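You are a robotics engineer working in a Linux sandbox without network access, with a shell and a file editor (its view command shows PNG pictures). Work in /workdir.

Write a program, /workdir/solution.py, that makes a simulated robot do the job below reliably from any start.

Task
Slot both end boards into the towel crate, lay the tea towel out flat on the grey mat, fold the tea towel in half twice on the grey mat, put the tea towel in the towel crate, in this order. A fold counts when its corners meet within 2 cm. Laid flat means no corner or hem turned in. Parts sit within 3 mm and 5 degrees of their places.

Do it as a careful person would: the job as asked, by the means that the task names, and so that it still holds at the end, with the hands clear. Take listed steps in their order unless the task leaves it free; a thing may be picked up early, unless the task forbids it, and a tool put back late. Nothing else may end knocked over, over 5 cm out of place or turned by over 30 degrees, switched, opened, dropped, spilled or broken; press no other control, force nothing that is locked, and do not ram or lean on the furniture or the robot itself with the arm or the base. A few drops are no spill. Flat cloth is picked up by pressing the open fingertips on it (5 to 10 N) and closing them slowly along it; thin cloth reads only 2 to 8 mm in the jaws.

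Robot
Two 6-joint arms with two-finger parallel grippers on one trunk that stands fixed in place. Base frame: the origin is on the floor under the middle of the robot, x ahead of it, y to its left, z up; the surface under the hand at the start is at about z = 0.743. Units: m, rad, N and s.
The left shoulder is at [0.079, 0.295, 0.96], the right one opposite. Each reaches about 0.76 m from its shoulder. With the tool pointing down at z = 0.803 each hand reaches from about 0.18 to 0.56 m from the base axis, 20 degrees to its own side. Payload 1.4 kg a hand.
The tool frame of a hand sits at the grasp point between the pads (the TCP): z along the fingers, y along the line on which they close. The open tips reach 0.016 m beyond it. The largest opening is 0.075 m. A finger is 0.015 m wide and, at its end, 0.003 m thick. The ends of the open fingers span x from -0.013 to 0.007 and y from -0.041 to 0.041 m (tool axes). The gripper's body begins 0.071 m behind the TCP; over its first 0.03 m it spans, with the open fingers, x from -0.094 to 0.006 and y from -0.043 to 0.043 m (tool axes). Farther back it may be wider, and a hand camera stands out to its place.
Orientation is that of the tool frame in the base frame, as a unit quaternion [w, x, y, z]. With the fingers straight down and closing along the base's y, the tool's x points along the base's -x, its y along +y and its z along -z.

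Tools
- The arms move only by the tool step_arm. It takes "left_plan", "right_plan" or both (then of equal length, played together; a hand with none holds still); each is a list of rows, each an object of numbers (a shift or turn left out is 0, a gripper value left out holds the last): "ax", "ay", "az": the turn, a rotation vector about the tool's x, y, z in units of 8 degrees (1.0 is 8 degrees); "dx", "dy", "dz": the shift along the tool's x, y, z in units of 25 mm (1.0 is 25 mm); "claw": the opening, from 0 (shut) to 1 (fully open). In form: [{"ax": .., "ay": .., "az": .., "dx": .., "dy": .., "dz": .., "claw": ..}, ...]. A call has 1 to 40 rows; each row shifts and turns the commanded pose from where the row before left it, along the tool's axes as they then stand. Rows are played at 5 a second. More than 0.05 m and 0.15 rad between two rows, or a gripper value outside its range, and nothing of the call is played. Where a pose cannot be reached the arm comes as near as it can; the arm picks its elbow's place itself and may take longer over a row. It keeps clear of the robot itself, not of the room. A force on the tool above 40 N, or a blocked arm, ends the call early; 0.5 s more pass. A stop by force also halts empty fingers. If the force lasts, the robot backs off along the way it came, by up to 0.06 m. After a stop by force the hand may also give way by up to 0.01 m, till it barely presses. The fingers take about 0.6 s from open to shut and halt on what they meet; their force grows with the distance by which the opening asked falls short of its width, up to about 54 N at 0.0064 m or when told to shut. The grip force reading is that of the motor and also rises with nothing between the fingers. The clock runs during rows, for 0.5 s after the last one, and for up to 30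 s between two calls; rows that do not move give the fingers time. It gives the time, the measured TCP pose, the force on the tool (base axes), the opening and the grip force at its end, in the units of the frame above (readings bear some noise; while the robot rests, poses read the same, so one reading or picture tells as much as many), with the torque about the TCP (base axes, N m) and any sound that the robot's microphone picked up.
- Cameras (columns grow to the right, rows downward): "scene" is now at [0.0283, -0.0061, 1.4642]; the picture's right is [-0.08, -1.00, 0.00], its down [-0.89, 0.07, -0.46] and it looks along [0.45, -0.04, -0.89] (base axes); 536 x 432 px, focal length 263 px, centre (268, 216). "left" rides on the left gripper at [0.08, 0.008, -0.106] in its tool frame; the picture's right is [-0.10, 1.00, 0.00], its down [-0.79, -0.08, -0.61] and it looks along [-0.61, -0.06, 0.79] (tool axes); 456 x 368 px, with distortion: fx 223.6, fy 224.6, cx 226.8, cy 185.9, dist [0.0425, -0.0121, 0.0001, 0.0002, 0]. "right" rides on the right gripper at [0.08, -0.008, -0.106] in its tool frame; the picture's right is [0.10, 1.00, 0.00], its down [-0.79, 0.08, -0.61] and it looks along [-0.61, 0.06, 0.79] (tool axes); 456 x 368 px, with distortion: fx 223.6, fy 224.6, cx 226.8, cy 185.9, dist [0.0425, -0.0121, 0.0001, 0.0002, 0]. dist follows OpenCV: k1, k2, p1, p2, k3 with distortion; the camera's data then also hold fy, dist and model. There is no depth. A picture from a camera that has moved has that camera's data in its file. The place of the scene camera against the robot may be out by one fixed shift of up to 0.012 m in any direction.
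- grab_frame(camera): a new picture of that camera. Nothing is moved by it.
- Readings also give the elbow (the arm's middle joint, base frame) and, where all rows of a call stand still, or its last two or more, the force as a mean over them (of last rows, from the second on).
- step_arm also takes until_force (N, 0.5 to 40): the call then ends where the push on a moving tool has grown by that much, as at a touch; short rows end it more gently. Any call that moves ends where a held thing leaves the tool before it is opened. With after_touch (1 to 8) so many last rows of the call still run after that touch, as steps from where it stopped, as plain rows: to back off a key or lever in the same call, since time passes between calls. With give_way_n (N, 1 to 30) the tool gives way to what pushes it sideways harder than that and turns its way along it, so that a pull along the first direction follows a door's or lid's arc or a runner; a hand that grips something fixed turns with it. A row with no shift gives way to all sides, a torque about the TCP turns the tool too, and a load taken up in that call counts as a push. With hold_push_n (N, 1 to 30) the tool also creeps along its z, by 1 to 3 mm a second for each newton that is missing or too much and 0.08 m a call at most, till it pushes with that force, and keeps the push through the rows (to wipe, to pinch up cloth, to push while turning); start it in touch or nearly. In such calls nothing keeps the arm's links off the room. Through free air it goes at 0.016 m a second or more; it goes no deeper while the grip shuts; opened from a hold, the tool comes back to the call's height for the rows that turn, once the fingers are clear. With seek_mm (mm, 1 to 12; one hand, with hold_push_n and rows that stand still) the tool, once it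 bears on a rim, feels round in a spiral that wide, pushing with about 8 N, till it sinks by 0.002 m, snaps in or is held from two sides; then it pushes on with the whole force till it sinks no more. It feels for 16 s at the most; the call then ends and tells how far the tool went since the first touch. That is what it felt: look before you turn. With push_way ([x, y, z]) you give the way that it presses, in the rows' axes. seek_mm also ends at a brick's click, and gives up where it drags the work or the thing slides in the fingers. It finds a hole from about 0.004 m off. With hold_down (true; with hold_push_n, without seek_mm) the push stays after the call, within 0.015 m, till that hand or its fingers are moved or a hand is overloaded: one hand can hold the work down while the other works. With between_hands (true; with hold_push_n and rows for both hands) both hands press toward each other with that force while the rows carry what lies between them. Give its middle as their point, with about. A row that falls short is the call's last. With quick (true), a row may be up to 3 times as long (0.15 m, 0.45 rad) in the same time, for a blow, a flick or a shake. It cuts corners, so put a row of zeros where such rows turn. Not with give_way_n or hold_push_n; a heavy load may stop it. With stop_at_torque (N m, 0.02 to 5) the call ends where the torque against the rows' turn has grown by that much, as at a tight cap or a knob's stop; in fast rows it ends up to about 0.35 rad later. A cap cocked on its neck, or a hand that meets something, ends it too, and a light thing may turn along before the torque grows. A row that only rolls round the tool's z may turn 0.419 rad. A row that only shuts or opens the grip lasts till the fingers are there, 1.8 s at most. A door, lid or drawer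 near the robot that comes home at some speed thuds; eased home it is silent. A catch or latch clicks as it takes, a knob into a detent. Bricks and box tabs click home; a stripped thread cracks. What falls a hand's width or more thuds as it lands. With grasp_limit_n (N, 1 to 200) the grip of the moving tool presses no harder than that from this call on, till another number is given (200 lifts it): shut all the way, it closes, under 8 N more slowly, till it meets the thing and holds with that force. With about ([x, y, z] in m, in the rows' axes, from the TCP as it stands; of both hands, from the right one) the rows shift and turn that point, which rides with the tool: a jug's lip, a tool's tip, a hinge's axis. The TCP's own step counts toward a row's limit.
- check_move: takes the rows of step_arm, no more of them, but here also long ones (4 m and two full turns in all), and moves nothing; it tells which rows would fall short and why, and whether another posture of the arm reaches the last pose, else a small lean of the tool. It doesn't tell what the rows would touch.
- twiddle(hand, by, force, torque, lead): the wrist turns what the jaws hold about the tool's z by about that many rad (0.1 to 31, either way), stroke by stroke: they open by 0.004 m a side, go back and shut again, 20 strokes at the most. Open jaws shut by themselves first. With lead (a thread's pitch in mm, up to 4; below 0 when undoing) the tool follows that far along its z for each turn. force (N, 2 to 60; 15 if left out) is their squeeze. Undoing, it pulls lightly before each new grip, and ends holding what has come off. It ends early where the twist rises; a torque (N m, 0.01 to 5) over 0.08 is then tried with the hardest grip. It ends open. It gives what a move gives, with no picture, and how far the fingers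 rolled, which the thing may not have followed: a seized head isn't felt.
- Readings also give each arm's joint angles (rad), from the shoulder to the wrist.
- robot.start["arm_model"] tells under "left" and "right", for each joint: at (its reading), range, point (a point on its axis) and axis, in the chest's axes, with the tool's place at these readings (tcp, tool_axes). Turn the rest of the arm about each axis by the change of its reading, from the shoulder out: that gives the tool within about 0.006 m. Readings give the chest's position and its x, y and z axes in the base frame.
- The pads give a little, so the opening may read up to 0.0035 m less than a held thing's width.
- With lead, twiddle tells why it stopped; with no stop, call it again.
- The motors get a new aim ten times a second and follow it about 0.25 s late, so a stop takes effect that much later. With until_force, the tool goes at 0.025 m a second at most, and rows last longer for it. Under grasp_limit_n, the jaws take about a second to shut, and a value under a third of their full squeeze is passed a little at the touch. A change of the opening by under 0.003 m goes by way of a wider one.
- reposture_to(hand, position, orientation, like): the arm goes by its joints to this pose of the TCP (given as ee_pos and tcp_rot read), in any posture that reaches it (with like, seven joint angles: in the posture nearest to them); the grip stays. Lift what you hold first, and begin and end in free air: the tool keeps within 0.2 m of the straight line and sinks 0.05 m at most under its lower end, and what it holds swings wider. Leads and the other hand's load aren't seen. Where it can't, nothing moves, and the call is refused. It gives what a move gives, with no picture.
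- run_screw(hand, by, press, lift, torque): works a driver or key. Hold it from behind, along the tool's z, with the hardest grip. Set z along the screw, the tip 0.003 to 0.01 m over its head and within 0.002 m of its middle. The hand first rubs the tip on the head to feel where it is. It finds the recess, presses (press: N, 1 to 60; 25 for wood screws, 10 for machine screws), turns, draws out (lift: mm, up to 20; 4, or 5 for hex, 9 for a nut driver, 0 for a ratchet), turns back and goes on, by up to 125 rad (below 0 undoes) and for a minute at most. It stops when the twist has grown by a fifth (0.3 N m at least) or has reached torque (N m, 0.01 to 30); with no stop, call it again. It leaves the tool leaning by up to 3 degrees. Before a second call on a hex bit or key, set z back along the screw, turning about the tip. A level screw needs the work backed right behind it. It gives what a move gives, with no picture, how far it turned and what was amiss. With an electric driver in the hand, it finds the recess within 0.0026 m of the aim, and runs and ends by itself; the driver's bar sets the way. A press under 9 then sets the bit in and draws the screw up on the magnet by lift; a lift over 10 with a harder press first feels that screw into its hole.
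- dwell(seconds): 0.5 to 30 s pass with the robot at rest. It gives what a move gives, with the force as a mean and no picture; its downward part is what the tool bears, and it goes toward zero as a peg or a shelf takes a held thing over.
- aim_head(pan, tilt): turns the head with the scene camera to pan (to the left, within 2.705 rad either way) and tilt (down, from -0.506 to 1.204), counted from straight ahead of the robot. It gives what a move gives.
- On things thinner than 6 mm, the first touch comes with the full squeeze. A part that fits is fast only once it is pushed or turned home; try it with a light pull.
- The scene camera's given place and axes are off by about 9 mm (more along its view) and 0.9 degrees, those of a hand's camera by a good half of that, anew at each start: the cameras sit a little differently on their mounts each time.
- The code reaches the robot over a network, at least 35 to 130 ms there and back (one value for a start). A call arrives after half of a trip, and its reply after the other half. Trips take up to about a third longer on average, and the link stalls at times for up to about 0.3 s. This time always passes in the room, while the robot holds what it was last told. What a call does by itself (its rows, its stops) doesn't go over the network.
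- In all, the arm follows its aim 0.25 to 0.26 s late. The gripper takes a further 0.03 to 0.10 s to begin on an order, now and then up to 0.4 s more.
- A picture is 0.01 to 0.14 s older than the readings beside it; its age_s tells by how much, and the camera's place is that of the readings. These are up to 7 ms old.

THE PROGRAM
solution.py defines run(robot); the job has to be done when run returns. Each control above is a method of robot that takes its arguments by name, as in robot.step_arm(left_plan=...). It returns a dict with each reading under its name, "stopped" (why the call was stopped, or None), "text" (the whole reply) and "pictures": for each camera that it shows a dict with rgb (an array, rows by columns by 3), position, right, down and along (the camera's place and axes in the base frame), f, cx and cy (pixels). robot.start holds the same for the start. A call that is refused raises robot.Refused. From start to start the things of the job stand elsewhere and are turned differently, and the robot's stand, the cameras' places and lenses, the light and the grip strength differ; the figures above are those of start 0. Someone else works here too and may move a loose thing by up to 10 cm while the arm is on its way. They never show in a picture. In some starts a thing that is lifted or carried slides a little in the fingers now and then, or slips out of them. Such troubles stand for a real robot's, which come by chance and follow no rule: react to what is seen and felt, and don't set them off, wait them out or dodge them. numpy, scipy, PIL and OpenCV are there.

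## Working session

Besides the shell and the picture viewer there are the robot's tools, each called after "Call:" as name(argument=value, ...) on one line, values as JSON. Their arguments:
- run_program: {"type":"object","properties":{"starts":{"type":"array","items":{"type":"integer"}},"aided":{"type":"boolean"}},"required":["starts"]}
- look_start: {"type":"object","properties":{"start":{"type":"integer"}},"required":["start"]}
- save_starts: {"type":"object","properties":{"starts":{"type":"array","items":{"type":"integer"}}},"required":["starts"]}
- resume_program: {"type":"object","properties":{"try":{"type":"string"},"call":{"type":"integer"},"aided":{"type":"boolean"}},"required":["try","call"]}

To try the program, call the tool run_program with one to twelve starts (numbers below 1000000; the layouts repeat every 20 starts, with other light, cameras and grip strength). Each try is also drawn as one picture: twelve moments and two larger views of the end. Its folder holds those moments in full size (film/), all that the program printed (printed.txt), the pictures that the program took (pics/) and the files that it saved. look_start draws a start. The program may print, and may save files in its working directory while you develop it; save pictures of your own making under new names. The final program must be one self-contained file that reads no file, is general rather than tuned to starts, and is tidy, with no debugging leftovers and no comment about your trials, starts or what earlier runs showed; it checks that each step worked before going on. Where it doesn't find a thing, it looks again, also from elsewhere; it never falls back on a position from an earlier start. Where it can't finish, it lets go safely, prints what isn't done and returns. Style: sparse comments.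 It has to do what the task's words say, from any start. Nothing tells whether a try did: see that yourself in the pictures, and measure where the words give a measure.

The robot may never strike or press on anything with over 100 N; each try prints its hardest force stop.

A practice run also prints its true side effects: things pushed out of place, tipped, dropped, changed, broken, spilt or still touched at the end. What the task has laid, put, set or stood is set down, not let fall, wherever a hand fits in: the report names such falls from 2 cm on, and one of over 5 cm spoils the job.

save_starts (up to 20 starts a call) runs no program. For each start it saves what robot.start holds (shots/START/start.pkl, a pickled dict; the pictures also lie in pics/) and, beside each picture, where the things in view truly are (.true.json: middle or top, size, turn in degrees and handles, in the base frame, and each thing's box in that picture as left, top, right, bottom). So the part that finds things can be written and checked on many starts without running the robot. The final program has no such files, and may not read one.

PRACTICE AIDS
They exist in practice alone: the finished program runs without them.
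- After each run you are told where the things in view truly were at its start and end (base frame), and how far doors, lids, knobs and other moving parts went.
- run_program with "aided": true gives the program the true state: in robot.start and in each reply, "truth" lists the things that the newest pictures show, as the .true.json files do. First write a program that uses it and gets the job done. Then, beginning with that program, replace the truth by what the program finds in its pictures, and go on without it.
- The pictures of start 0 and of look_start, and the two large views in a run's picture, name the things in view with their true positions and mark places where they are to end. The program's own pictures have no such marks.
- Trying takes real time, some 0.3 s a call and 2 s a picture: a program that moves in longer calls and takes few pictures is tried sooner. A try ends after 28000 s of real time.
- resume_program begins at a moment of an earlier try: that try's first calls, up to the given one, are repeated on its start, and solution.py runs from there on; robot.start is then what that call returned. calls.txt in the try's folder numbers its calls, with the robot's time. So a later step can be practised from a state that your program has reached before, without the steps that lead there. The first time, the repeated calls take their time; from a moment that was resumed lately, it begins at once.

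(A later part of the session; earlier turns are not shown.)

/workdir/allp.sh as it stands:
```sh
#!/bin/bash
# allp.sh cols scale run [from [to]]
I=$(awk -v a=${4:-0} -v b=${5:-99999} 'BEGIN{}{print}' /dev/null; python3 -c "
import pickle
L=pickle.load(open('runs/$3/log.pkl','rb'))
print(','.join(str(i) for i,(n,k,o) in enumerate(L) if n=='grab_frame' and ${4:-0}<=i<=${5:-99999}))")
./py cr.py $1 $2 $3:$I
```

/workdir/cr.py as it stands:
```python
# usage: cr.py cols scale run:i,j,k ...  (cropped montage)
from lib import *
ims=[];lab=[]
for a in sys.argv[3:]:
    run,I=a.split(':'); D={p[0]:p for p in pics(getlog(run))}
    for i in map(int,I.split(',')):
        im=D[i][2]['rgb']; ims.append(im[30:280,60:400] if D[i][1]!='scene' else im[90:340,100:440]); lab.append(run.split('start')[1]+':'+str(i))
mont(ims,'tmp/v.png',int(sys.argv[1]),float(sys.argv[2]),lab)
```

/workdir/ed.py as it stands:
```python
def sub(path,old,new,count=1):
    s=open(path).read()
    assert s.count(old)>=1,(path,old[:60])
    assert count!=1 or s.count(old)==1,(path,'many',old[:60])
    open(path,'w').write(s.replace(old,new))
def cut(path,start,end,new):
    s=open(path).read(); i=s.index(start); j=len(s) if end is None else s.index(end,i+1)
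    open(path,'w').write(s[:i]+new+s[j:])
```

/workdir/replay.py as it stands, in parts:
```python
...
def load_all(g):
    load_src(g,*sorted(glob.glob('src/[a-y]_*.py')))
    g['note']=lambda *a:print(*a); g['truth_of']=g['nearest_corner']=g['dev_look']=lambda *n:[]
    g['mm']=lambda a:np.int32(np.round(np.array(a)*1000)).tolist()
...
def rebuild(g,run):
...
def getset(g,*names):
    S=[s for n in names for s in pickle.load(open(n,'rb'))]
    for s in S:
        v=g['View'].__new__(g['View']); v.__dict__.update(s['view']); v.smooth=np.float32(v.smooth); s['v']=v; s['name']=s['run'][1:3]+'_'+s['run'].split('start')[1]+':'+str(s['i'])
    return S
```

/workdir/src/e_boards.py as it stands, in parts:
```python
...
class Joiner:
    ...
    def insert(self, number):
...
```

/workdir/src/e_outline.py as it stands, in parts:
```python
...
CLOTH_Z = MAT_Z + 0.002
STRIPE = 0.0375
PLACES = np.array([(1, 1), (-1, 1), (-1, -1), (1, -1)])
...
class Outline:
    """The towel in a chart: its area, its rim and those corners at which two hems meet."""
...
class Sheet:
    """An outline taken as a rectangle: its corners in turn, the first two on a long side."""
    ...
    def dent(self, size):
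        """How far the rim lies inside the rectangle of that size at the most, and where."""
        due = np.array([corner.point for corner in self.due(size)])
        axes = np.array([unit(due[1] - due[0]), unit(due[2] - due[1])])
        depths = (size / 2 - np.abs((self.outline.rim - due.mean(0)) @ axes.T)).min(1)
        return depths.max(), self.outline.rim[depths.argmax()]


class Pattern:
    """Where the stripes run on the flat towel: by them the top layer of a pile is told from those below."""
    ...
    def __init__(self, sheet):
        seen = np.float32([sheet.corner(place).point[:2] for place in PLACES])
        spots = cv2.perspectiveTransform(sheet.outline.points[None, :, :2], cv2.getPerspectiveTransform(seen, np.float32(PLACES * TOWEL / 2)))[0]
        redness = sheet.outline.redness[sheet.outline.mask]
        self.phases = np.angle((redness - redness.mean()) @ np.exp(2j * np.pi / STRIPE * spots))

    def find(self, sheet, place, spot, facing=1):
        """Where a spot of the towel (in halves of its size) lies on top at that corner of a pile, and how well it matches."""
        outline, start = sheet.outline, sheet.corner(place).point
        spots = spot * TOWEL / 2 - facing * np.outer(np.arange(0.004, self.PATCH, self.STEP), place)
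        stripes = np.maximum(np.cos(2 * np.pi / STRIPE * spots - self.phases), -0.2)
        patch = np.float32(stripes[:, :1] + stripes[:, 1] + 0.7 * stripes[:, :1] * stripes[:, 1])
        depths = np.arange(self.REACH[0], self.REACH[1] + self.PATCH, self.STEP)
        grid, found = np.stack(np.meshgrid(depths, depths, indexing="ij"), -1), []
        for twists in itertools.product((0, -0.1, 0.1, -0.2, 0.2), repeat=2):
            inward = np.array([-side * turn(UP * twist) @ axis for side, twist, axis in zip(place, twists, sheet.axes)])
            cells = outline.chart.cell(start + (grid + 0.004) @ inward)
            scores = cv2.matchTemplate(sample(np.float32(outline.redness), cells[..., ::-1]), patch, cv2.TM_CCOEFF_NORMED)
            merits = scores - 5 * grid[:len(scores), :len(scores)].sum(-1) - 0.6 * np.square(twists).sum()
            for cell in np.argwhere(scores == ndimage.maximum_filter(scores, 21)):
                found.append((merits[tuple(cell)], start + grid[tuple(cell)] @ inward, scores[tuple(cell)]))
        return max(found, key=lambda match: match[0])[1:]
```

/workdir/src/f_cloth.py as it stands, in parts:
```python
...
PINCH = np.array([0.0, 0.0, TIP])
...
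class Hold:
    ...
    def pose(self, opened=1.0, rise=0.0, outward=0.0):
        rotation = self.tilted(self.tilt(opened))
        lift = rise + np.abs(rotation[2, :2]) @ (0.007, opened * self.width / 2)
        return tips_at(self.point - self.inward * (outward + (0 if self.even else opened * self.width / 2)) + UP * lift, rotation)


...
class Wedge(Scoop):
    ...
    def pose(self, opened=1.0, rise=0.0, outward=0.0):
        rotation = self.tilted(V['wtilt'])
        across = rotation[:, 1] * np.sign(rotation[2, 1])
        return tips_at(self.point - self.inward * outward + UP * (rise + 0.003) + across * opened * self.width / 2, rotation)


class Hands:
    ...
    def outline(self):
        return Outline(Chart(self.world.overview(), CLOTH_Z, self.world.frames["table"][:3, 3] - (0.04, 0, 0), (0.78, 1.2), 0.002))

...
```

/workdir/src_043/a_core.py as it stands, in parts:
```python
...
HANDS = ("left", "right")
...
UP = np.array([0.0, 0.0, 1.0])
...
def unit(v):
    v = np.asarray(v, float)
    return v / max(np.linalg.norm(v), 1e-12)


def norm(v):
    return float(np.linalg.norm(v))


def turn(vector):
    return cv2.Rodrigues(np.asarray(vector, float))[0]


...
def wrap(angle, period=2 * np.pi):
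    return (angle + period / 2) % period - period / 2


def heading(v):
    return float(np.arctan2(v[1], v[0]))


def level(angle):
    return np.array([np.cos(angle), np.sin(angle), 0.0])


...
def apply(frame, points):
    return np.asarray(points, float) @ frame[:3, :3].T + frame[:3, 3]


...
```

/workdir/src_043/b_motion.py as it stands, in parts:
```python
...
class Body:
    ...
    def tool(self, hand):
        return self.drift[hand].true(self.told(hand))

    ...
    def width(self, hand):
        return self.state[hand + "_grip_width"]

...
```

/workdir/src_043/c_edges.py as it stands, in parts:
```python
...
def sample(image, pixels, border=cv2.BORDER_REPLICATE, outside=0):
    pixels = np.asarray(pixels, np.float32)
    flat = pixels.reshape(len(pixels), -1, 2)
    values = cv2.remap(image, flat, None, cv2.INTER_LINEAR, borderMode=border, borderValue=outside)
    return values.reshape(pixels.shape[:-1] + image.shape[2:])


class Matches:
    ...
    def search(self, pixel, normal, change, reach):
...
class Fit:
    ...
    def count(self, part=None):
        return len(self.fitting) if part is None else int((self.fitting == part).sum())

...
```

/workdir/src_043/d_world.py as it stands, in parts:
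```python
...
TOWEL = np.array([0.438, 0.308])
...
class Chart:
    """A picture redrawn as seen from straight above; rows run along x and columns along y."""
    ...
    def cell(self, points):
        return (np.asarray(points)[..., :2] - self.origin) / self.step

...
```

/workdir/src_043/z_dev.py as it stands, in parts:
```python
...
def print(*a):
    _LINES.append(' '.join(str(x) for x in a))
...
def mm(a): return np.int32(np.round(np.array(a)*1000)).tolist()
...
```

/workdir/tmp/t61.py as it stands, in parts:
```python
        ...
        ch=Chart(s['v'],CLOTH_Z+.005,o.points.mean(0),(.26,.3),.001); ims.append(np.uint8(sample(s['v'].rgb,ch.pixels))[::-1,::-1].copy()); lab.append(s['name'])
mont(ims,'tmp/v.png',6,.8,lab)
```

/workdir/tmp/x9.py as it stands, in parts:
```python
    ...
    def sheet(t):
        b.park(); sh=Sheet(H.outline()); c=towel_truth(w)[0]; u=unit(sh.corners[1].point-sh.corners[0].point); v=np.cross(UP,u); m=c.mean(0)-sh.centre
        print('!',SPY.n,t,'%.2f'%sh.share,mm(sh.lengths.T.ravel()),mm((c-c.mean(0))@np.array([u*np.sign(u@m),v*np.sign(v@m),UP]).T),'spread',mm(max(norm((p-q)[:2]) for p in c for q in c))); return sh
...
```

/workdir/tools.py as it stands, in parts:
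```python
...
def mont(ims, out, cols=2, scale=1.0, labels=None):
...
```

```bash
cd /workdir && cat > tmp/t63.py <<'EOF'
from replay import *
load_all(globals())
S=getset(globals(),*sys.argv[1:]); ims=[];lab=[]
for n,s in enumerate(S[:-1]):
    if S[n+1]['tag']!='FOLD1' or len(ims)>11: continue
    sh=Sheet(Outline(Chart(s['v'],CLOTH_Z,(.49,-.07),(.78,1.2),.002))); c=s['c']; o=sh.outline
    seen=np.float32(c[:,:2]); ideal=np.float32([(0,0),(0,.308),(.438,.308),(.438,0)])
    if norm(c[0]-c[2])<.48: ideal=ideal[[0,1,3,2]]
    spots=cv2.perspectiveTransform(o.points[None,:,:2],cv2.getPerspectiveTransform(seen,ideal))[0]; r=o.redness[o.mask]
    out=[]
    for k in(0,1):
        m=np.abs(spots[:,1-k]-TOWEL[1-k]/2)<.04
        x=np.arange(-.005,TOWEL[k]+.005,.0005); W=np.exp(-((spots[m,k][None]-x[:,None])/.004)**2); p=W@r[m]/(W.sum(1)+1e-9)
        out.append(mm(x[p==ndimage.maximum_filter1d(p,50)]))
    print(s['name'],str(out).replace(', ',' '))
    ch=Chart(s['v'],CLOTH_Z,sh.centre,(.38,.5),.001); im=np.uint8(sample(s['v'].rgb,ch.pixels)).copy()
    for p in c: cv2.circle(im,tuple(np.int32(ch.cell(p)[::-1])),3,(0,255,0),-1)
    ims.append(im[::-1,::-1].copy()); lab.append(s['name'])
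mont(ims,'tmp/v.png',4,.75,lab)
EOF
./py tmp/t63.py tmp/set43.pkl
```

```text
43_11:236 [[26 59 92 127 161 196 230 265 299 333 366 397 430] [27 62 94 129 162 196 229 262 296]]
43_14:261 [[18 48 80 112 144 178 210 245 280 314 350 378 408] [19 54 88 122 157 190 226 258 295]]
43_17:241 [[19 51 83 116 150 183 217 251 285 318 352 385 419] [26 61 96 131 165 201 237 272 307]]
43_17:381 [[6 34 74 112 150 189 225 261 297 331 365 397 429] [12 52 90 127 163 200 234 269 302]]
43_19:369 [[14 46 79 112 144 178 212 247 283 318 355 390 423] [-5 59 95 131 164 197 232 265 299]]
43_2:258 [[19 51 83 115 149 182 216 251 285 321 356 391 427] [16 51 85 120 153 187 223 256 290]]
43_3:305 [[18 53 88 122 157 192 226 260 295 329 362 393 426] [22 56 88 121 154 187 220 252 284]]
43_5:192 [[21 54 88 122 156 191 224 259 293 327 360 394 426] [23 57 91 125 159 192 226 260 293]]
43_8:269 [[21 53 85 117 150 183 216 250 284 319 354 391 430] [14 49 83 117 152 187 223 258 292]]
43_8:365 [[22 55 88 118 151 186 220 255 289 324 358 392 421] [23 58 92 127 162 197 232 266 302]]
43_9:189 [[19 53 87 121 154 189 223 257 291 325 359 390 423] [26 61 94 127 160 194 228 261 292]]
34_1:2 [[19 52 86 119 153 188 222 256 291 325 359 393 426] [20 54 88 123 157 191 225 259 292]]
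```

View /workdir/tmp/v.png

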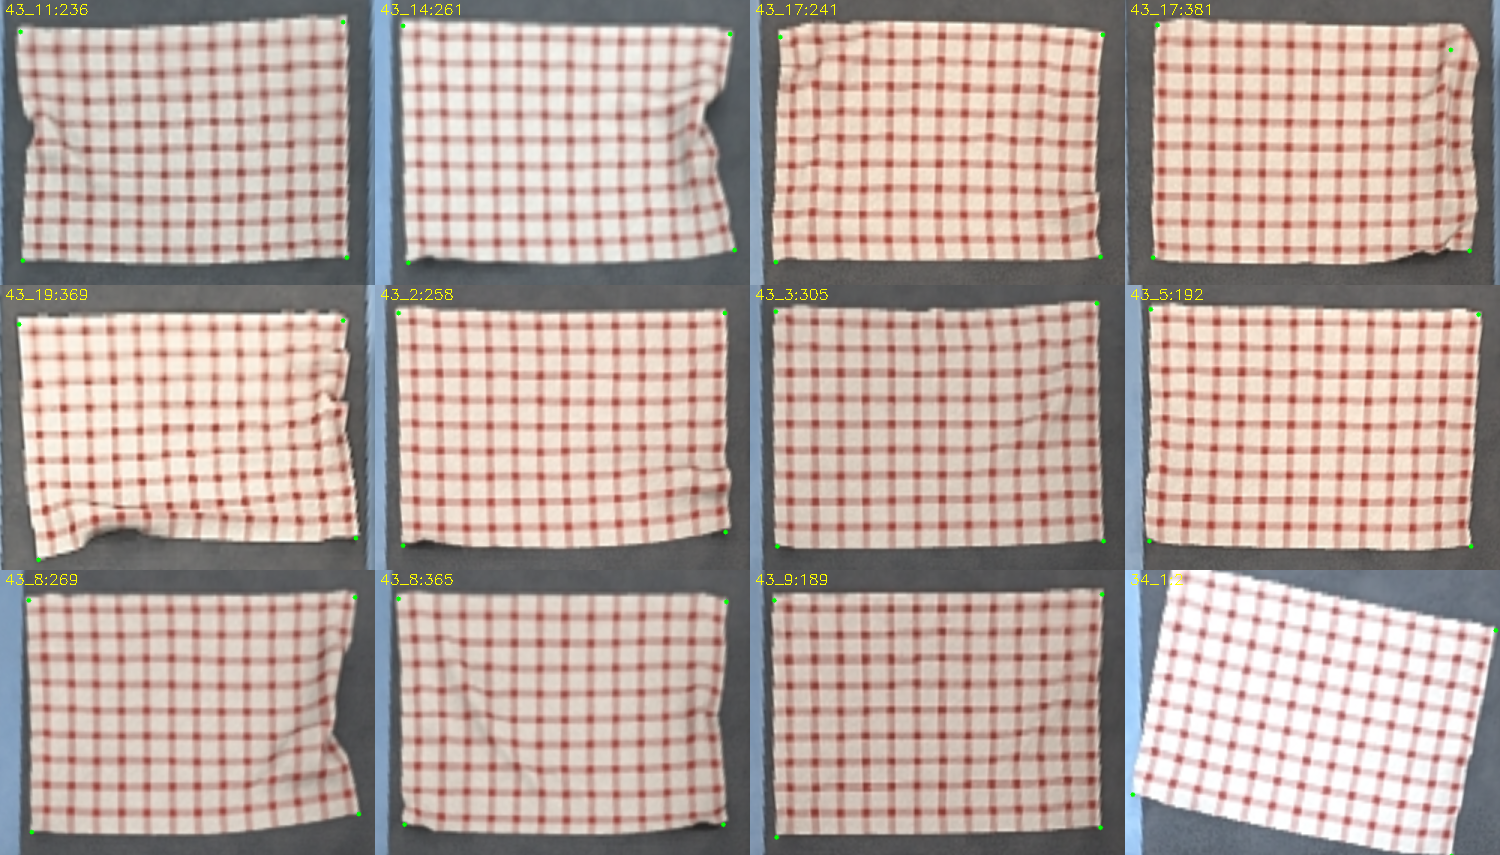

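```bash
cd /workdir && cat > tmp/t64.py <<'EOF'
from replay import *
load_all(globals())
S=getset(globals(),*sys.argv[1:])
for n,s in enumerate(S[:-1]):
    if S[n+1]['tag']=='FOLD1' and s['run'][:3]=='043': print(s['name'],mm(s['c'][:,2]),mm(S[n+1]['c'][:,2]),mm(s['v'].pose[:3,3]),mm(s['frames']['mat'][:3,3]))
EOF
./py tmp/t64.py tmp/set43.pkl; sed -i 's/^STRIPE = 0.0375/STRIPE = 0.034/' src/e_outline.py;  ./py tmp/t62.py tmp/set43.pkl | head -45
```

```text
43_11:236 [745, 745, 745, 750] [751, 744, 744, 751] [28, -3, 1470] [459, -71, 740]
43_14:261 [751, 746, 744, 744] [747, 748, 746, 744] [24, -1, 1462] [461, -65, 740]
43_17:241 [744, 750, 744, 744] [747, 752, 757, 769] [31, -4, 1456] [453, -70, 740]
43_17:381 [744, 744, 744, 744] [744, 768, 750, 746] [31, -4, 1456] [453, -70, 740]
43_19:369 [744, 746, 744, 754] [745, 747, 749, 744] [26, -1, 1452] [466, -61, 740]
43_2:258 [757, 748, 744, 760] [744, 749, 748, 744] [26, 2, 1463] [452, -77, 740]
43_3:305 [750, 744, 744, 744] [744, 745, 745, 744] [26, 0, 1462] [446, -59, 740]
43_5:192 [755, 744, 744, 746] [744, 746, 749, 744] [28, 0, 1458] [456, -81, 740]
43_8:269 [748, 744, 744, 745] [750, 751, 744, 744] [28, -2, 1456] [450, -85, 740]
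43_8:365 [744, 756, 758, 744] [751, 744, 748, 748] [28, -2, 1456] [450, -85, 740]
43_9:189 [744, 744, 745, 744] [748, 747, 745, 744] [24, 1, 1465] [456, -59, 740]
43_11:236 flat 0 [-7, -7] 0.98 1.03 [[3, 9], [5, 6], [3, 0], [2, 2]]
    255 true [1,-18] err [4,0] 0.96 seen [6,-14] outline [-1,-4] W 153 | true [-5,-31] err [5,38] 0.93 seen [-5,7] outline [5,1] W 157
    276 true [-1,-4] err [2,-1] 0.97 seen [2,-6] outline [0,1] W 147 | true [-5,-2] err [3,3] 0.97 seen [-3,-3] outline [1,4] W 159
    293 FOLD2 true [[-5,-2],[-5,-7],[-1,-4],[-3,-4]] err [-4,-4] 0.93 seen [-7,-8] L 227 near [-7,-1] 0.70
43_14:261 flat 1 [5, 1] 0.96 1.01 [[2, 8], [5, 4], [0, -1], [0, -3]]
    280 true [1,-29] err [-9,3] 0.97 seen [-6,-19] outline [-3,-7] W 162 | true [-4,-7] err [13,3] 0.94 seen [7,-5] outline [2,1] W 150
    301 true [-1,-17] err [-8,3] 0.96 seen [-9,-17] outline [-1,3] W 161 | true [-7,-3] err [13,2] 0.91 seen [7,-3] outline [0,2] W 153
    317 FOLD2 true [[-10,-2],[-9,-20],[2,-14],[0,-6]] err [9,-2] 0.95 seen [9,-8] L 222 near [8,5] 0.87
43_17:241 flat 1 [-1, 8] 0.96 1.02 [[4, 8], [5, 5], [-1, 2], [3, -4]]
    259 true [-11,-1] err [-4,-3] 0.97 seen [-17,-4] outline [1,1] W 152 | true [30,-4] err [11,-4] 0.94 seen [-1,-6] outline [12,-2] W 144
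    280 true [-6,1] err [-2,-3] 0.96 seen [-6,-9] outline [-2,5] W 162 | true [7,18] err [9,-7] 0.92 seen [-3,-23] outline [12,17] W 150
    295 FOLD2 true [[2,-4],[-3,-3],[-24,-14],[-45,-29]] err [-1,33] 0.97 seen [-46,3] L 221 near [-18,17] 0.91
43_17:381 flat 3 [4, -9] 0.96 1.02 [[1, 2], [28, 30], [2, 1], [-1, 2]]
    398 true [-4,-17] err [9,28] 0.90 seen [1,8] outline [4,3] W 157 | true [11,-15] err [6,4] 0.97 seen [5,-28] outline [1,16] W 172
    417 true [-4,-6] err [1,2] 0.97 seen [-5,-8] outline [2,4] W 155 | true [-10,-10] err [3,4] 0.97 seen [-13,-3] outline [6,-3] W 153
    433 FOLD2 true [[0,-3],[-2,-10],[-32,-17],[-176,-65]] err [184,40] 0.88 seen [8,-25] L 258 near [8,3] 0.83
43_19:369 flat 1 [5, 5] 0.93 0.97 [[0, 6], [7, 6], [3, -6], [-1, -2]]
    387 true [5,-29] err [-9,-2] 0.97 seen [1,-25] outline [-10,-6] W 163 | true [-5,-19] err [13,-2] 0.93 seen [7,-17] outline [1,-4] W 142
    408 true [-2,-8] err [-10,-2] 0.98 seen [-10,-10] outline [-2,0] W 160 | true [-5,-4] err [16,-2] 0.94 seen [6,-6] outline [4,0] W 139
    425 FOLD2 true [[3,3],[3,-4],[2,-23],[-12,-22]] err [-16,5] 0.96 seen [-28,-17] L 215 near [-1,4] 0.82
43_2:258 flat 1 [2, -4] 0.97 1.02 [[3, 10], [4, 6], [7, -3], [0, -3]]
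    276 true [0,-32] err [-7,9] 0.96 seen [-6,-29] outline [-1,5] W 174 | true [2,-31] err [6,8] 0.96 seen [9,-24] outline [-4,1] W 177
    297 true [-5,-9] err [-6,9] 0.97 seen [-11,-5] outline [-1,4] W 164 | true [-6,-1] err [11,6] 0.97 seen [4,1] outline [1,4] W 167
    314 FOLD2 true [[-38,0],[-39,-9],[-3,0],[-1,-3]] err [6,-5] 0.85 seen [5,-8] L 236 near [6,18] 0.89
43_3:305 flat 1 [-5, 1] 0.98 1.04 [[1, 5], [3, 5], [-1, -2], [1, 4]]
    322 true [-3,2] err [0,3] 0.97 seen [-3,2] outline [0,1] W 154 | true [3,2] err [1,1] 0.98 seen [-3,-3] outline [4,4] W 165
    335 true [-3,2] err [0,2] 0.97 seen [-3,1] outline [0,1] W 156 | true [-2,3] err [1,2] 0.97 seen [-2,-1] outline [1,3] W 158
    352 FOLD2 true [[-14,1],[-17,5],[-2,-2],[-7,-4]] err [2,-5] 0.95 seen [-5,-8] L 229 near [-3,-7] 0.94
43_5:192 flat 1 [-4, 3] 0.98 1.04 [[3, 8], [5, 5], [-1, 0], [3, 1]]
    211 true [-4,-27] err [0,-1] 0.94 seen [-4,-33] outline [0,5] W 174 | true [2,-32] err [3,1] 0.96 seen [7,-31] outline [-4,0] W 175
    232 true [-3,-2] err [0,-2] 0.97 seen [-4,-9] outline [0,5] W 159 | true [-5,-2] err [5,0] 0.96 seen [-3,-4] outline [3,2] W 163
    247 FOLD2 true [[-21,-3],[-12,-8],[2,-4],[4,-5]] err [-1,6] 0.86 seen [2,1] L 221 near [2,-2] 0.90
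43_8:269 flat 1 [0, -1] 0.95 1.00 [[1, 4], [5, 10], [0, 0], [-1, 0]]
    286 true [-14,5] err [-5,4] 0.97 seen [-16,2] outline [-3,1] W 157 | true [11,-33] err [-25,6] 0.96 seen [-13,-29] outline [-12,2] W 156
43_8:365 flat 0 [-1, -8] 0.97 1.03 [[3, 10], [2, 5], [4, 2], [-1, 1]]
    383 true [24,-18] err [-16,39] 0.89 seen [5,7] outline [-22,14] W 171 | true [-7,4] err [10,2] 0.97 seen [0,-4] outline [3,6] W 165
    405 true [7,-1] err [-1,5] 0.85 seen [-5,-10] outline [4,14] W 156 | true [-3,1] err [7,1] 0.98 seen [1,-4] outline [3,5] W 162
    421 FOLD2 true [[-39,-11],[-21,-14],[0,-4],[-1,-3]] err [4,-4] 0.90 seen [3,-7] L 230 near [-6,-2] 0.79
43_9:189 flat 1 [-3, 3] 1.0 1.05 [[1, 9], [3, 8], [-1, -2], [-1, -2]]
    213 true [-10,-20] err [-4,4] 0.96 seen [-12,-21] outline [-1,5] W 161 | true [7,-31] err [0,0] 0.93 seen [8,-25] outline [-8,-6] W 155
    233 true [-9,-20] err [-2,2] 0.96 seen [-9,-24] outline [-2,6] W 161 | true [-3,-15] err [4,1] 0.97 seen [0,-17] outline [1,3] W 160
    250 FOLD2 true [[-24,1],[-30,-19],[4,-11],[2,-3]] err [1,-4] 0.95 seen [3,-6] L 226 near [-12,-9] 0.91
34_1:2 flat 1 [-4, 0] 1.0 1.03 [[3, 7], [-1, 3], [0, -2], [0, -4]]
    18 true [-12,-7] err [9,9] 0.87 seen [-3,0] outline [0,2] W 151 | true [0,6] err [1,3] 0.95 seen [1,1] outline [0,2] W 162
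    49 FOLD2 true [[-2,-16],[-14,-24],[2,-7],[-3,-11]] err [8,-2] 0.95 seen [5,-14] L 211 near [2,-5] 0.85
```

```bash
cd /workdir && cat > tmp/t65.py <<'EOF'
from replay import *
load_all(globals()); note=lambda *a:None
def true_frame(w):
    m=w.frames['mat']; h=heading(m[:3,0]); return m@pose([0,0,0],turn(UP*(wrap(h,np.pi/2)-h)))@pose([-.445,.07,-.74])
S=getset(globals(),*sys.argv[1:]); ims=[];lab=[]
for n,s in enumerate(S[:-1]):
    if S[n+1]['tag']=='FOLD1' and s['run'][:3]>='043':
        L,b,w,goto=rebuild(globals(),s['run']); c=s['c']; lt,rt,rb,lb=[int((c@(p[1],p[0],0)).argmax()) for p in PLACES]; o=[]; first=True
        for i in range(s['i']+1,S[n+1]['i']):
            goto(i,False); t=[t for t in L[i][2]['truth'] if t['name']=='tea towel']
            if L[i][0]!='step_arm' or not t: continue
            C=apply(true_frame(w),t[0]['own_corners']); T={h:apply(b.tool(h),PINCH) for h in HANDS}
            if b.width('left')<.01:
                if first: o.append('pinch at %s'%mm([(T['left']-(c[lt]+c[lb])/2)[0],(T['right']-(c[rt]+c[rb])/2)[0]])); first=False
                if T['left'][2]>.88: o.append('hang %s'%mm([norm(C[lt]-T['left'])-norm(C[lb]-T['left']),norm(C[rt]-T['right'])-norm(C[rb]-T['right'])])); continue
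            if any('hang' in x for x in o): o.append(str(mm([(C[lt]-C[lb])@level(.35),(C[rt]-C[rb])@level(.35)])))
        print(s['name'],*o[:4])
EOF
./py tmp/t65.py tmp/set43.pkl
```

```text
43_11:236 pinch at [4, 0] hang [-18, -33] [-13, -25] [-18, -31]
43_14:261 pinch at [4, 2] hang [-30, -16] [-30, -4] [-29, -7]
43_17:241 pinch at [1, 1] hang [-5, -32] [-1, -5] [-1, -4]
43_17:381 pinch at [-4, 14] hang [-21, -29] [-17, -14] [-17, -15]
43_19:369 pinch at [6, 4] hang [-30, -19] [-29, -11] [-29, -19]
43_2:258 pinch at [6, 5] hang [-34, -32] [-32, -30] [-32, -31]
43_3:305 pinch at [-2, 2] hang [0, -5] [3, 2] [2, 2]
43_5:192 pinch at [2, 6] hang [-28, -34] [-28, -30] [-27, -32]
43_8:269 pinch at [-1, 3] hang [1, -26] [6, -31] [5, -33]
43_8:365 pinch at [2, -1] hang [-26, 2] [-17, 4] [-18, 4]
43_9:189 pinch at [13, 8] hang [-25, -33] [-20, -32] [-20, -31]
```

```bash
cd /workdir && cat > tmp/e.py <<'EOF'
from ed import *
cut('src/e_outline.py','        seen = np.float32([sheet.corner(place)','    def find(self','''        outline, waves = sheet.outline, 0
        for place in PLACES:
            corner = sheet.corner(place).point
            hems = np.array([unit(sheet.corner(place * flip).point - corner) for flip in ((-1, 1), (1, -1))])
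            depths = (outline.points - corner) @ np.linalg.pinv(hems)
            near = (np.abs(depths - 0.005 - STRIPE) < STRIPE).all(1)
            redness = outline.redness[outline.mask][near]
            waves = waves + (redness - redness.sum() / max(near.sum(), 1)) @ np.exp(2j * np.pi / STRIPE * place * (TOWEL / 2 - depths[near] + 0.002))
        self.phases = np.angle(waves)

''')
EOF
python3 -c "import sys;sys.path.insert(0,'.');exec(open('tmp/e.py').read())"; ./py tmp/t62.py tmp/set43.pkl | grep flat | cut -c1-40 | head -12
cat > tmp/t66.py <<'EOF'
from replay import *
import re
load_all(globals())
S=getset(globals(),sys.argv[1]); ims=[];lab=[]
for n,s in enumerate(S):
    if s['tag']!='look': continue
    sh=Sheet(Outline(Chart(s['v'],CLOTH_Z,(.49,-.07),(.78,1.2),.002))); c=s['c']
    if sh.share<float(sys.argv[2]): continue
    how=[l for l in open(f"runs/{s['run']}/out.txt") if (m:=re.match(r'\[(\d+) \d+s\] (relay|TIDY|neighb|taut)',l)) and S[n-1]['i']<=int(m[1])<s['i']]
    how='T' if any('TIDY' in l for l in how) else 'Rt' if any('relay True' in l for l in how) else 'Ra' if any('relay False' in l for l in how) else 'O'
    if how=='T': continue
    ch=Chart(s['v'],CLOTH_Z,sh.centre,(.38,.5),.0015); im=np.uint8(sample(s['v'].rgb,ch.pixels)).copy()
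    for p in c: cv2.circle(im,tuple(np.int32(ch.cell(p)[::-1])),3,(0,255,0),-1)
    ims.append(im[::-1,::-1].copy()); lab.append('%s %s %.2f %d %s'%(s['name'][3:],how,sh.share,mm(sh.dent(TOWEL)[0]),s['open']))
mont(ims,'tmp/v.png',6,.78,lab)
EOF
./py tmp/t66.py tmp/set43.pkl .86
```

```text
43_11:236 flat 0 [-5, -5] 0.98 1.03 [[3,
43_14:261 flat 1 [-2, 2] 0.96 1.01 [[2, 
43_17:241 flat 1 [-3, 6] 0.96 1.02 [[4, 
43_17:381 flat 3 [5, -6] 0.96 1.02 [[1, 
43_19:369 flat 1 [-3, 4] 0.93 0.97 [[0, 
43_2:258 flat 1 [-4, -1] 0.97 1.02 [[3, 
43_3:305 flat 1 [-4, 4] 0.98 1.04 [[1, 5
43_5:192 flat 1 [-4, 3] 0.98 1.04 [[3, 8
43_8:269 flat 1 [-2, 3] 0.95 1.00 [[1, 4
43_8:365 flat 0 [-3, -8] 0.97 1.03 [[3, 
43_9:189 flat 1 [-4, 4] 1.0 1.05 [[1, 9]
34_1:2 flat 1 [-5, 2] 1.0 1.03 [[3, 7], 
```

View /workdir/tmp/v.png

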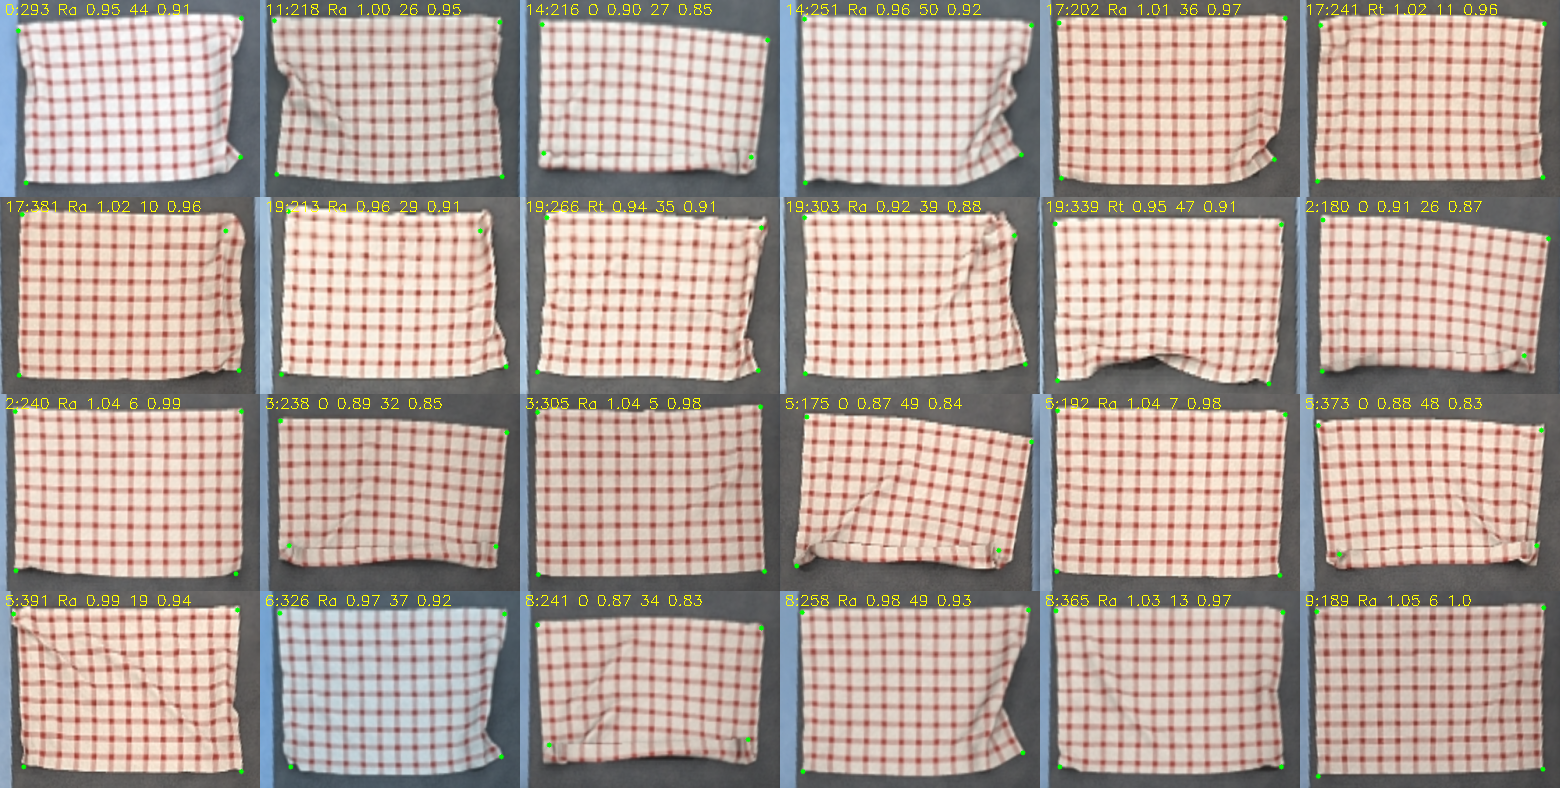

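```bash
cd /workdir && cat > tmp/t67.py <<'EOF'
from replay import *
import re
load_all(globals()); note=lambda *a:None
S=getset(globals(),sys.argv[1]); ims=[];lab=[]
for n,s in enumerate(S):
    if s['tag']!='look' or S[n-1]['run']!=s['run']: continue
    ls=[(int(m[1]),l) for l in open(f"runs/{s['run']}/out.txt") if (m:=re.match(r'\[(\d+) \d+s\] (relay|pinch|taut|hanging|failed)',l)) and S[n-1]['i']<=int(m[1])<s['i']]
    if not any('relay '+sys.argv[2] in l for _,l in ls): continue
    L,b,w,goto=rebuild(globals(),s['run']); o=[s['name'][3:],s['open']]
    for i,l in ls:
        if ' pinch' in l: o.append(re.sub(r"[' {}]|left|right|:|0\.042,",'',l.split('pinch')[1].strip()))
        if 'taut' in l: o.append(l.split()[-1])
        if 'failed' in l: o.append(l[12:60].strip())
        if 'hanging' in l:
            v=goto(i); ims.append(v.rgb[20:330,90:440].copy()); lab.append('%s %s'%(s['name'][3:],s['open']))
            yaw=lambda:[(round(np.degrees(heading(-b.tool(h)[:3,0]))),round(np.degrees(np.arccos(-b.tool(h)[2,2])))) for h in HANDS]
            sp=lambda:mm(norm(apply(b.tool('left'),PINCH)-apply(b.tool('right'),PINCH)))
            o+=[sp()]; goto(i+1,False); o+=[str(yaw()).replace(' ',''),sp()]
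    print(*o)
mont(ims,'tmp/v.png',6,.72,lab)
EOF
./py tmp/t67.py tmp/set43.pkl False
```

```text
0:293 0.91 ([556,45],-95,0.35,c131,0.0017),([519,-259],60,0.81,c232,0.0025) 0.3447 342 [(4,20),(-20,25)] 345
11:218 0.95 ([560,113],-83,0.89,c024,0.0069),([565,-217],86,0.36,c326,0.0028) 0.3456 346 [(6,20),(-5,15)] 334
14:251 0.92 ([579,71],-97,0.78,c135,0.0025),([511,-255],68,0.79,c238,0.0022) 0.3426 339 [(5,25),(-9,15)] 335
17:202 0.97 ([551,102],-87,0.59,c124,0.0024),([546,-226],83,0.62,c233,0.0024) 0.3436 342 [(4,20),(-5,15)] 336
17:381 0.96 ([512,86],-134,0.24,c341,0.0029),([467,-226],135,0.26,c046,0.0032) 0.3362 339 [(-38,20),(52,10)] 337
19:213 0.91 ([549,101],-143,0.83,c137,0.0024),([503,-211],112,0.06,0.0,c257,0.0045) 0.3375 337 [(-44,20),(32,15)] 331
19:303 0.88 ([643,38],-91,0.74,c126,0.0022),([617,-236],98,0.32,c228,0.0026) 0.2957 290 [(2,22),(12,15)] 284
2:240 0.99 ([569,62],-90,0.86,c131,0.0026),([539,-286],132,0.89,c240,0.0023) 0.3599 356 [(1,25),(43,11)] 352
3:305 0.98 ([515,129],-138,0.66,c145,0.0026),([506,-229],132,0.46,c239,0.0023) 0.3636 360 [(-46,15),(44,15)] 361
5:192 0.98 ([569,61],-93,0.9,c130,0.0026),([537,-272],80,0.8,c232,0.0025) 0.345 343 [(2,25),(-4,15)] 340
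5:391 0.94 ([565,108],-83,0.87,c232,0.0026),([558,-227],88,0.71,c137,0.0025) 0.3491 348 [(8,26),(-1,16)] 350
6:326 0.92 ([392,93],-84,0.65,c032,0.0025),([406,-230],79,0.48,c331,0.0028) 0.3414 338 [(5,20),(-12,15)] 331
8:258 0.93 ([544,94],-90,0.59,c136,0.0026),([543,-238],87,0.74,c228,0.0021) 0.3432 342 [(0,20),(-3,12)] 335
8:365 0.97 ([536,116],-81,0.69,c033,0.002),([575,-214],90,0.75,c336,0.0024) 0.3402 339 [(3,21),(-6,15)] 333
9:189 1.0 ([525,127],-133,0.64,c143,0.0025),([515,-226],128,0.73,c238,0.0021) 0.364 364 [(-41,20),(40,16)] 362
```

View /workdir/tmp/v.png

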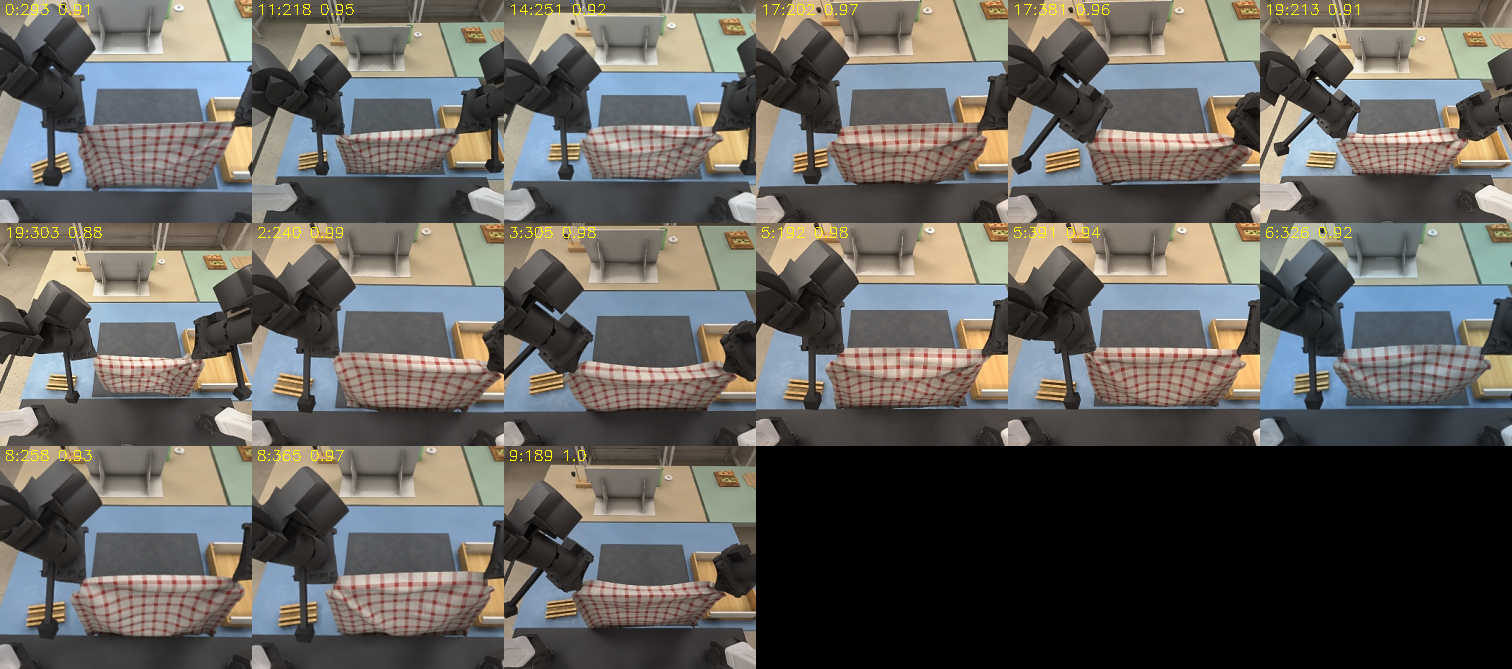

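```bash
cd /workdir && cat > tmp/t68.py <<'EOF'
from replay import *
load_all(globals())
S=getset(globals(),sys.argv[1])
for n,s in enumerate(S):
    if s['tag'] not in('look',): continue
    sh=Sheet(Outline(Chart(s['v'],CLOTH_Z,(.49,-.07),(.78,1.2),.002))); c=s['c']
    if sh.share<.99 or sh.dent(TOWEL)[0]>.026: continue
    P=Pattern(sh); F=[P.find(sh,p,p) for p in PLACES]
    print(s['name'],s['open'],'%.2f'%sh.share,mm(sh.dent(TOWEL)[0]),[round(sh.corner(p).quality,2) for p in PLACES],[(mm(norm(q-sh.corner(p).point)),round(float(sc),2)) for p,(q,sc) in zip(PLACES,F)],mm(sh.lengths.T.ravel()))
EOF
./py tmp/t68.py tmp/set43.pkl; awk -F'[][ ]' '$2>=130 && $2<=235' runs/043_start0/out.txt | cut -c1-150 | head -24;  ./allp.sh 6 .7 043_start0 133 185
```

```text
43_11:236 0.98 1.03 17 [0.54, 0.85, 0.82, 0.61] [(13, 0.94), (3, 0.95), (7, 0.95), (7, 0.98)] [437, 438, 321, 316]
43_17:241 0.96 1.02 11 [0.74, 0.61, 0.87, 0.91] [(7, 0.9), (9, 0.97), (7, 0.96), (2, 0.97)] [435, 439, 303, 305]
43_17:381 0.96 1.02 10 [0.36, 0.36, 0.56, 0.74] [(1, 0.93), (17, 0.94), (26, 0.94), (6, 0.96)] [424, 420, 299, 315]
43_2:240 0.99 1.04 6 [0.71, 0.55, 0.17, 0.71] [(1, 0.97), (5, 0.98), (3, 0.92), (7, 0.96)] [433, 443, 314, 313]
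43_2:258 0.97 1.02 11 [0.66, 0.74, 0.6, 0.81] [(4, 0.97), (2, 0.96), (8, 0.95), (5, 0.96)] [437, 442, 295, 317]
43_3:305 0.98 1.04 5 [0.79, 0.68, 0.51, 0.58] [(3, 0.96), (6, 0.94), (6, 0.97), (7, 0.96)] [435, 433, 321, 322]
43_5:192 0.98 1.04 7 [0.65, 0.8, 0.83, 0.57] [(6, 0.97), (4, 0.96), (9, 0.96), (5, 0.97)] [431, 445, 314, 319]
43_8:365 0.97 1.03 13 [0.62, 0.73, 0.56, 0.52] [(6, 0.97), (3, 0.96), (7, 0.93), (7, 0.91)] [428, 442, 304, 313]
43_9:189 1.0 1.05 6 [0.87, 0.72, 0.54, 0.87] [(5, 0.96), (7, 0.93), (5, 0.96), (8, 0.97)] [431, 440, 317, 323]
[130 221s] hanging [[728, 41, 1059], [676, 15, 906], [730, -156, 1059], [786, -83, 850]] 0.17
[135 233s] look 0.38 0.37 [0.0, 0.0, 0.8, 0.0] [268, 76, 275, 303] [[106, -47, 10], [97, -31, -3], [-96, -71, -3], [-107, 148, -3]] gaps [19, 219, 289
[139 245s] pinch {'right': ([336, -202], -54, 0.042, 0.76, 'c2:72', 0.0035)}
[142 253s] failed the towel is out of reach
[149 267s] look 0.27 0.24 [0.0, 0.0, 0.0, 0.0] [268, 283, 97, 126] [[55, 11, -12], [125, -13, 8], [-151, 14, 16], [-30, -13, -12]] gaps [74, 124, 278]
[153 279s] pinch {'right': ([483, -56], -41, 0.06, 0.0, 'c0:65', 0.0081)}
[156 287s] failed the towel is out of reach
[163 300s] look 0.31 0.3 [0.6, 0.0, 0.0, 0.0] [264, 274, 134, 151] [[-92, -51, 0], [-136, 1, -2], [111, -10, -5], [118, 60, 6]] gaps [68, 70, 260] den
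[167 312s] pinch {'right': ([375, -97], -72, 0.042, 0.57, 'c2:66', 0.0028)}
[170 320s] failed the towel is out of reach
[177 333s] look 0.23 0.21 [0.0, 0.0, 0.3, 0.0] [218, 214, 98, 149] [[2, -36, -4], [-91, 20, -4], [79, -10, 10], [10, 26, -4]] gaps [108, 77, 172] dent
[181 345s] pinch {'right': ([412, -247], 103, 0.06, 0.0, 'c2:69', 0.0048)}
[184 353s] failed the towel is out of reach
[191 366s] look 0.27 0.25 [0.3, 0.1, 0.0, 0.0] [220, 258, 120, 153] [[45, 21, -12], [125, 16, 5], [-119, -12, 20], [-51, -25, -12]] gaps [80, 69, 245]
[195 377s] pinch {'right': ([385, -259], 21, 0.06, 0.0, 'c2:107', 0.0066)}
[198 386s] failed the towel is out of reach
[205 399s] look 0.27 0.25 [0.0, 0.0, 0.0, 0.0] [292, 245, 96, 112] [[15, -60, -10], [131, -24, 14], [-103, 30, 1], [-44, 54, -4]] gaps [122, 64, 240] 
[209 411s] pinch {'right': ([404, -76], -92, 0.06, 0.0, 'c1:57', 0.0041)}
[212 419s] failed the towel is out of reach
[219 432s] look 0.25 0.24 [0.0, 1.0, 0.0, 0.0] [258, 222, 99, 155] [[-10, 59, 14], [124, 56, -4], [-3, -79, -6], [-110, -36, -4]] gaps [134, 115, 251]
[223 447s] pinch {'right': ([386, -295], 11, 0.042, 0.97, 'c1:40', 0.0047)}
[226 455s] failed the towel is out of reach
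[233 468s] look 0.28 0.24 [0.0, 0.3, 0.0, 0.0] [277, 284, 89, 137] [[32, -73, 12], [114, 22, 16], [-36, -8, -14], [-111, 59, -14]] gaps [126, 100, 228
```

View /workdir/tmp/v.png

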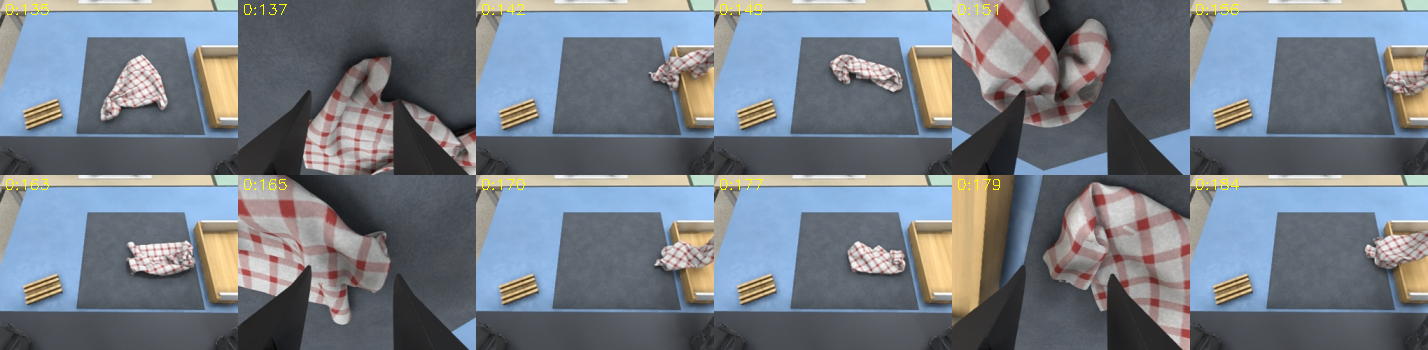

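```bash
cd /workdir && for s in 6 0 2 3 14 19 8; do echo "== $s"; grep -E "pinch|taut|failed|relay|look|neighb" runs/043_start$s/out.txt | python3 -c "
import sys,re
o=''
for l in sys.stdin:
    n=l.split()[0][1:]
    if 'relay' in l: break
    if ' look ' in l: o+='\n'+n+' '+l.split()[3]
    elif 'pinch' in l: o+=' '+l.split(\"'\")[1][0]+re.search(r\"([\d.]+), '(c\d:\d+)\",l).expand(r'\1/\2')
    elif 'taut' in l: o+=' span'+l.split()[-1][:4]
    elif 'neighb' in l: o+=' N%d'%l.count('(')
    else: o+=' F:'+l.split('failed')[1].strip()[-14:]
print(o)" | grep -v "^$"; done; ./allp.sh 8 .52 043_start6 113 240
```

```text
== 6
114 0.23 l0.0/c0:62 r0.0/c2:23 span0.22
137 0.29 l0.0/c0:71 r0.0/c3:23 span0.27
162 0.29 r0.0/c2:56 l0.0/c1:60 span0.30
186 0.33 l0.81/c1:94 r0.0/c2:25 span0.35
213 0.50 r0.87/c2:32 l0.0/c0:38 span0.36
237 0.51 l0.0/c1:137 r0.45/c3:29 span0.38
262 0.49 r0.94/c2:33 l0.0/c0:46 span0.34
286 0.48 l0.94/c1:123 r0.0/c2:79 span0.32
308 0.37
== 0
114 0.22 l0.0/c0:60 r0.0/c2:62 span0.20
135 0.38 r0.76/c2:72 F:s out of reach
149 0.27 r0.0/c0:65 F:s out of reach
163 0.31 r0.57/c2:66 F:s out of reach
177 0.23 r0.0/c2:69 F:s out of reach
191 0.27 r0.0/c2:107 F:s out of reach
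205 0.27 r0.0/c1:57 F:s out of reach
219 0.25 r0.97/c1:40 F:s out of reach
233 0.28 r0.74/c3:31 l0.0/c1:30 span0.42 N2 l0.73/c0:29 span0.33
273 0.80
== 2
118 0.23 l0.0/c0:70 r0.0/c2:63 span0.23
141 0.35 r0.55/c3:35 l0.66/c1:32 span0.46 N4 l0.67/c0:28 span0.35
180 0.91
191 0.90
201 0.92
212 0.92
223 0.92
== 3
 F:find its slots
176 0.23 l0.0/c0:62 r0.0/c2:25 span0.25
199 0.36 r0.88/c3:25 l0.82/c1:33 span0.45 N4 l0.72/c0:33 span0.33
238 0.89
257 0.89
267 0.90
277 0.90
288 0.91
== 14
152 0.23 l0.0/c0:57 r0.0/c2:76 span0.26
175 0.30 r0.74/c3:37 l0.49/c1:36 span0.46 N4 l0.77/c0:28 span0.35
216 0.90 r0.0/c3:48
234 0.76
== 19
114 0.22 l0.0/c0:63 r0.0/c2:65 span0.19
135 0.24 l0.0/c0:61 r0.0/c1:61 span0.18
156 0.24 r0.88/c3:41 l0.84/c1:22 span0.43 N4 l0.87/c0:29 span0.34
195 0.77
== 8
 F:find its slots
179 0.23 l0.0/c0:60 r0.0/c2:44 span0.24
202 0.32 r0.58/c3:33 l0.71/c1:33 span0.45 N4 l0.79/c0:37 span0.33
241 0.87
```

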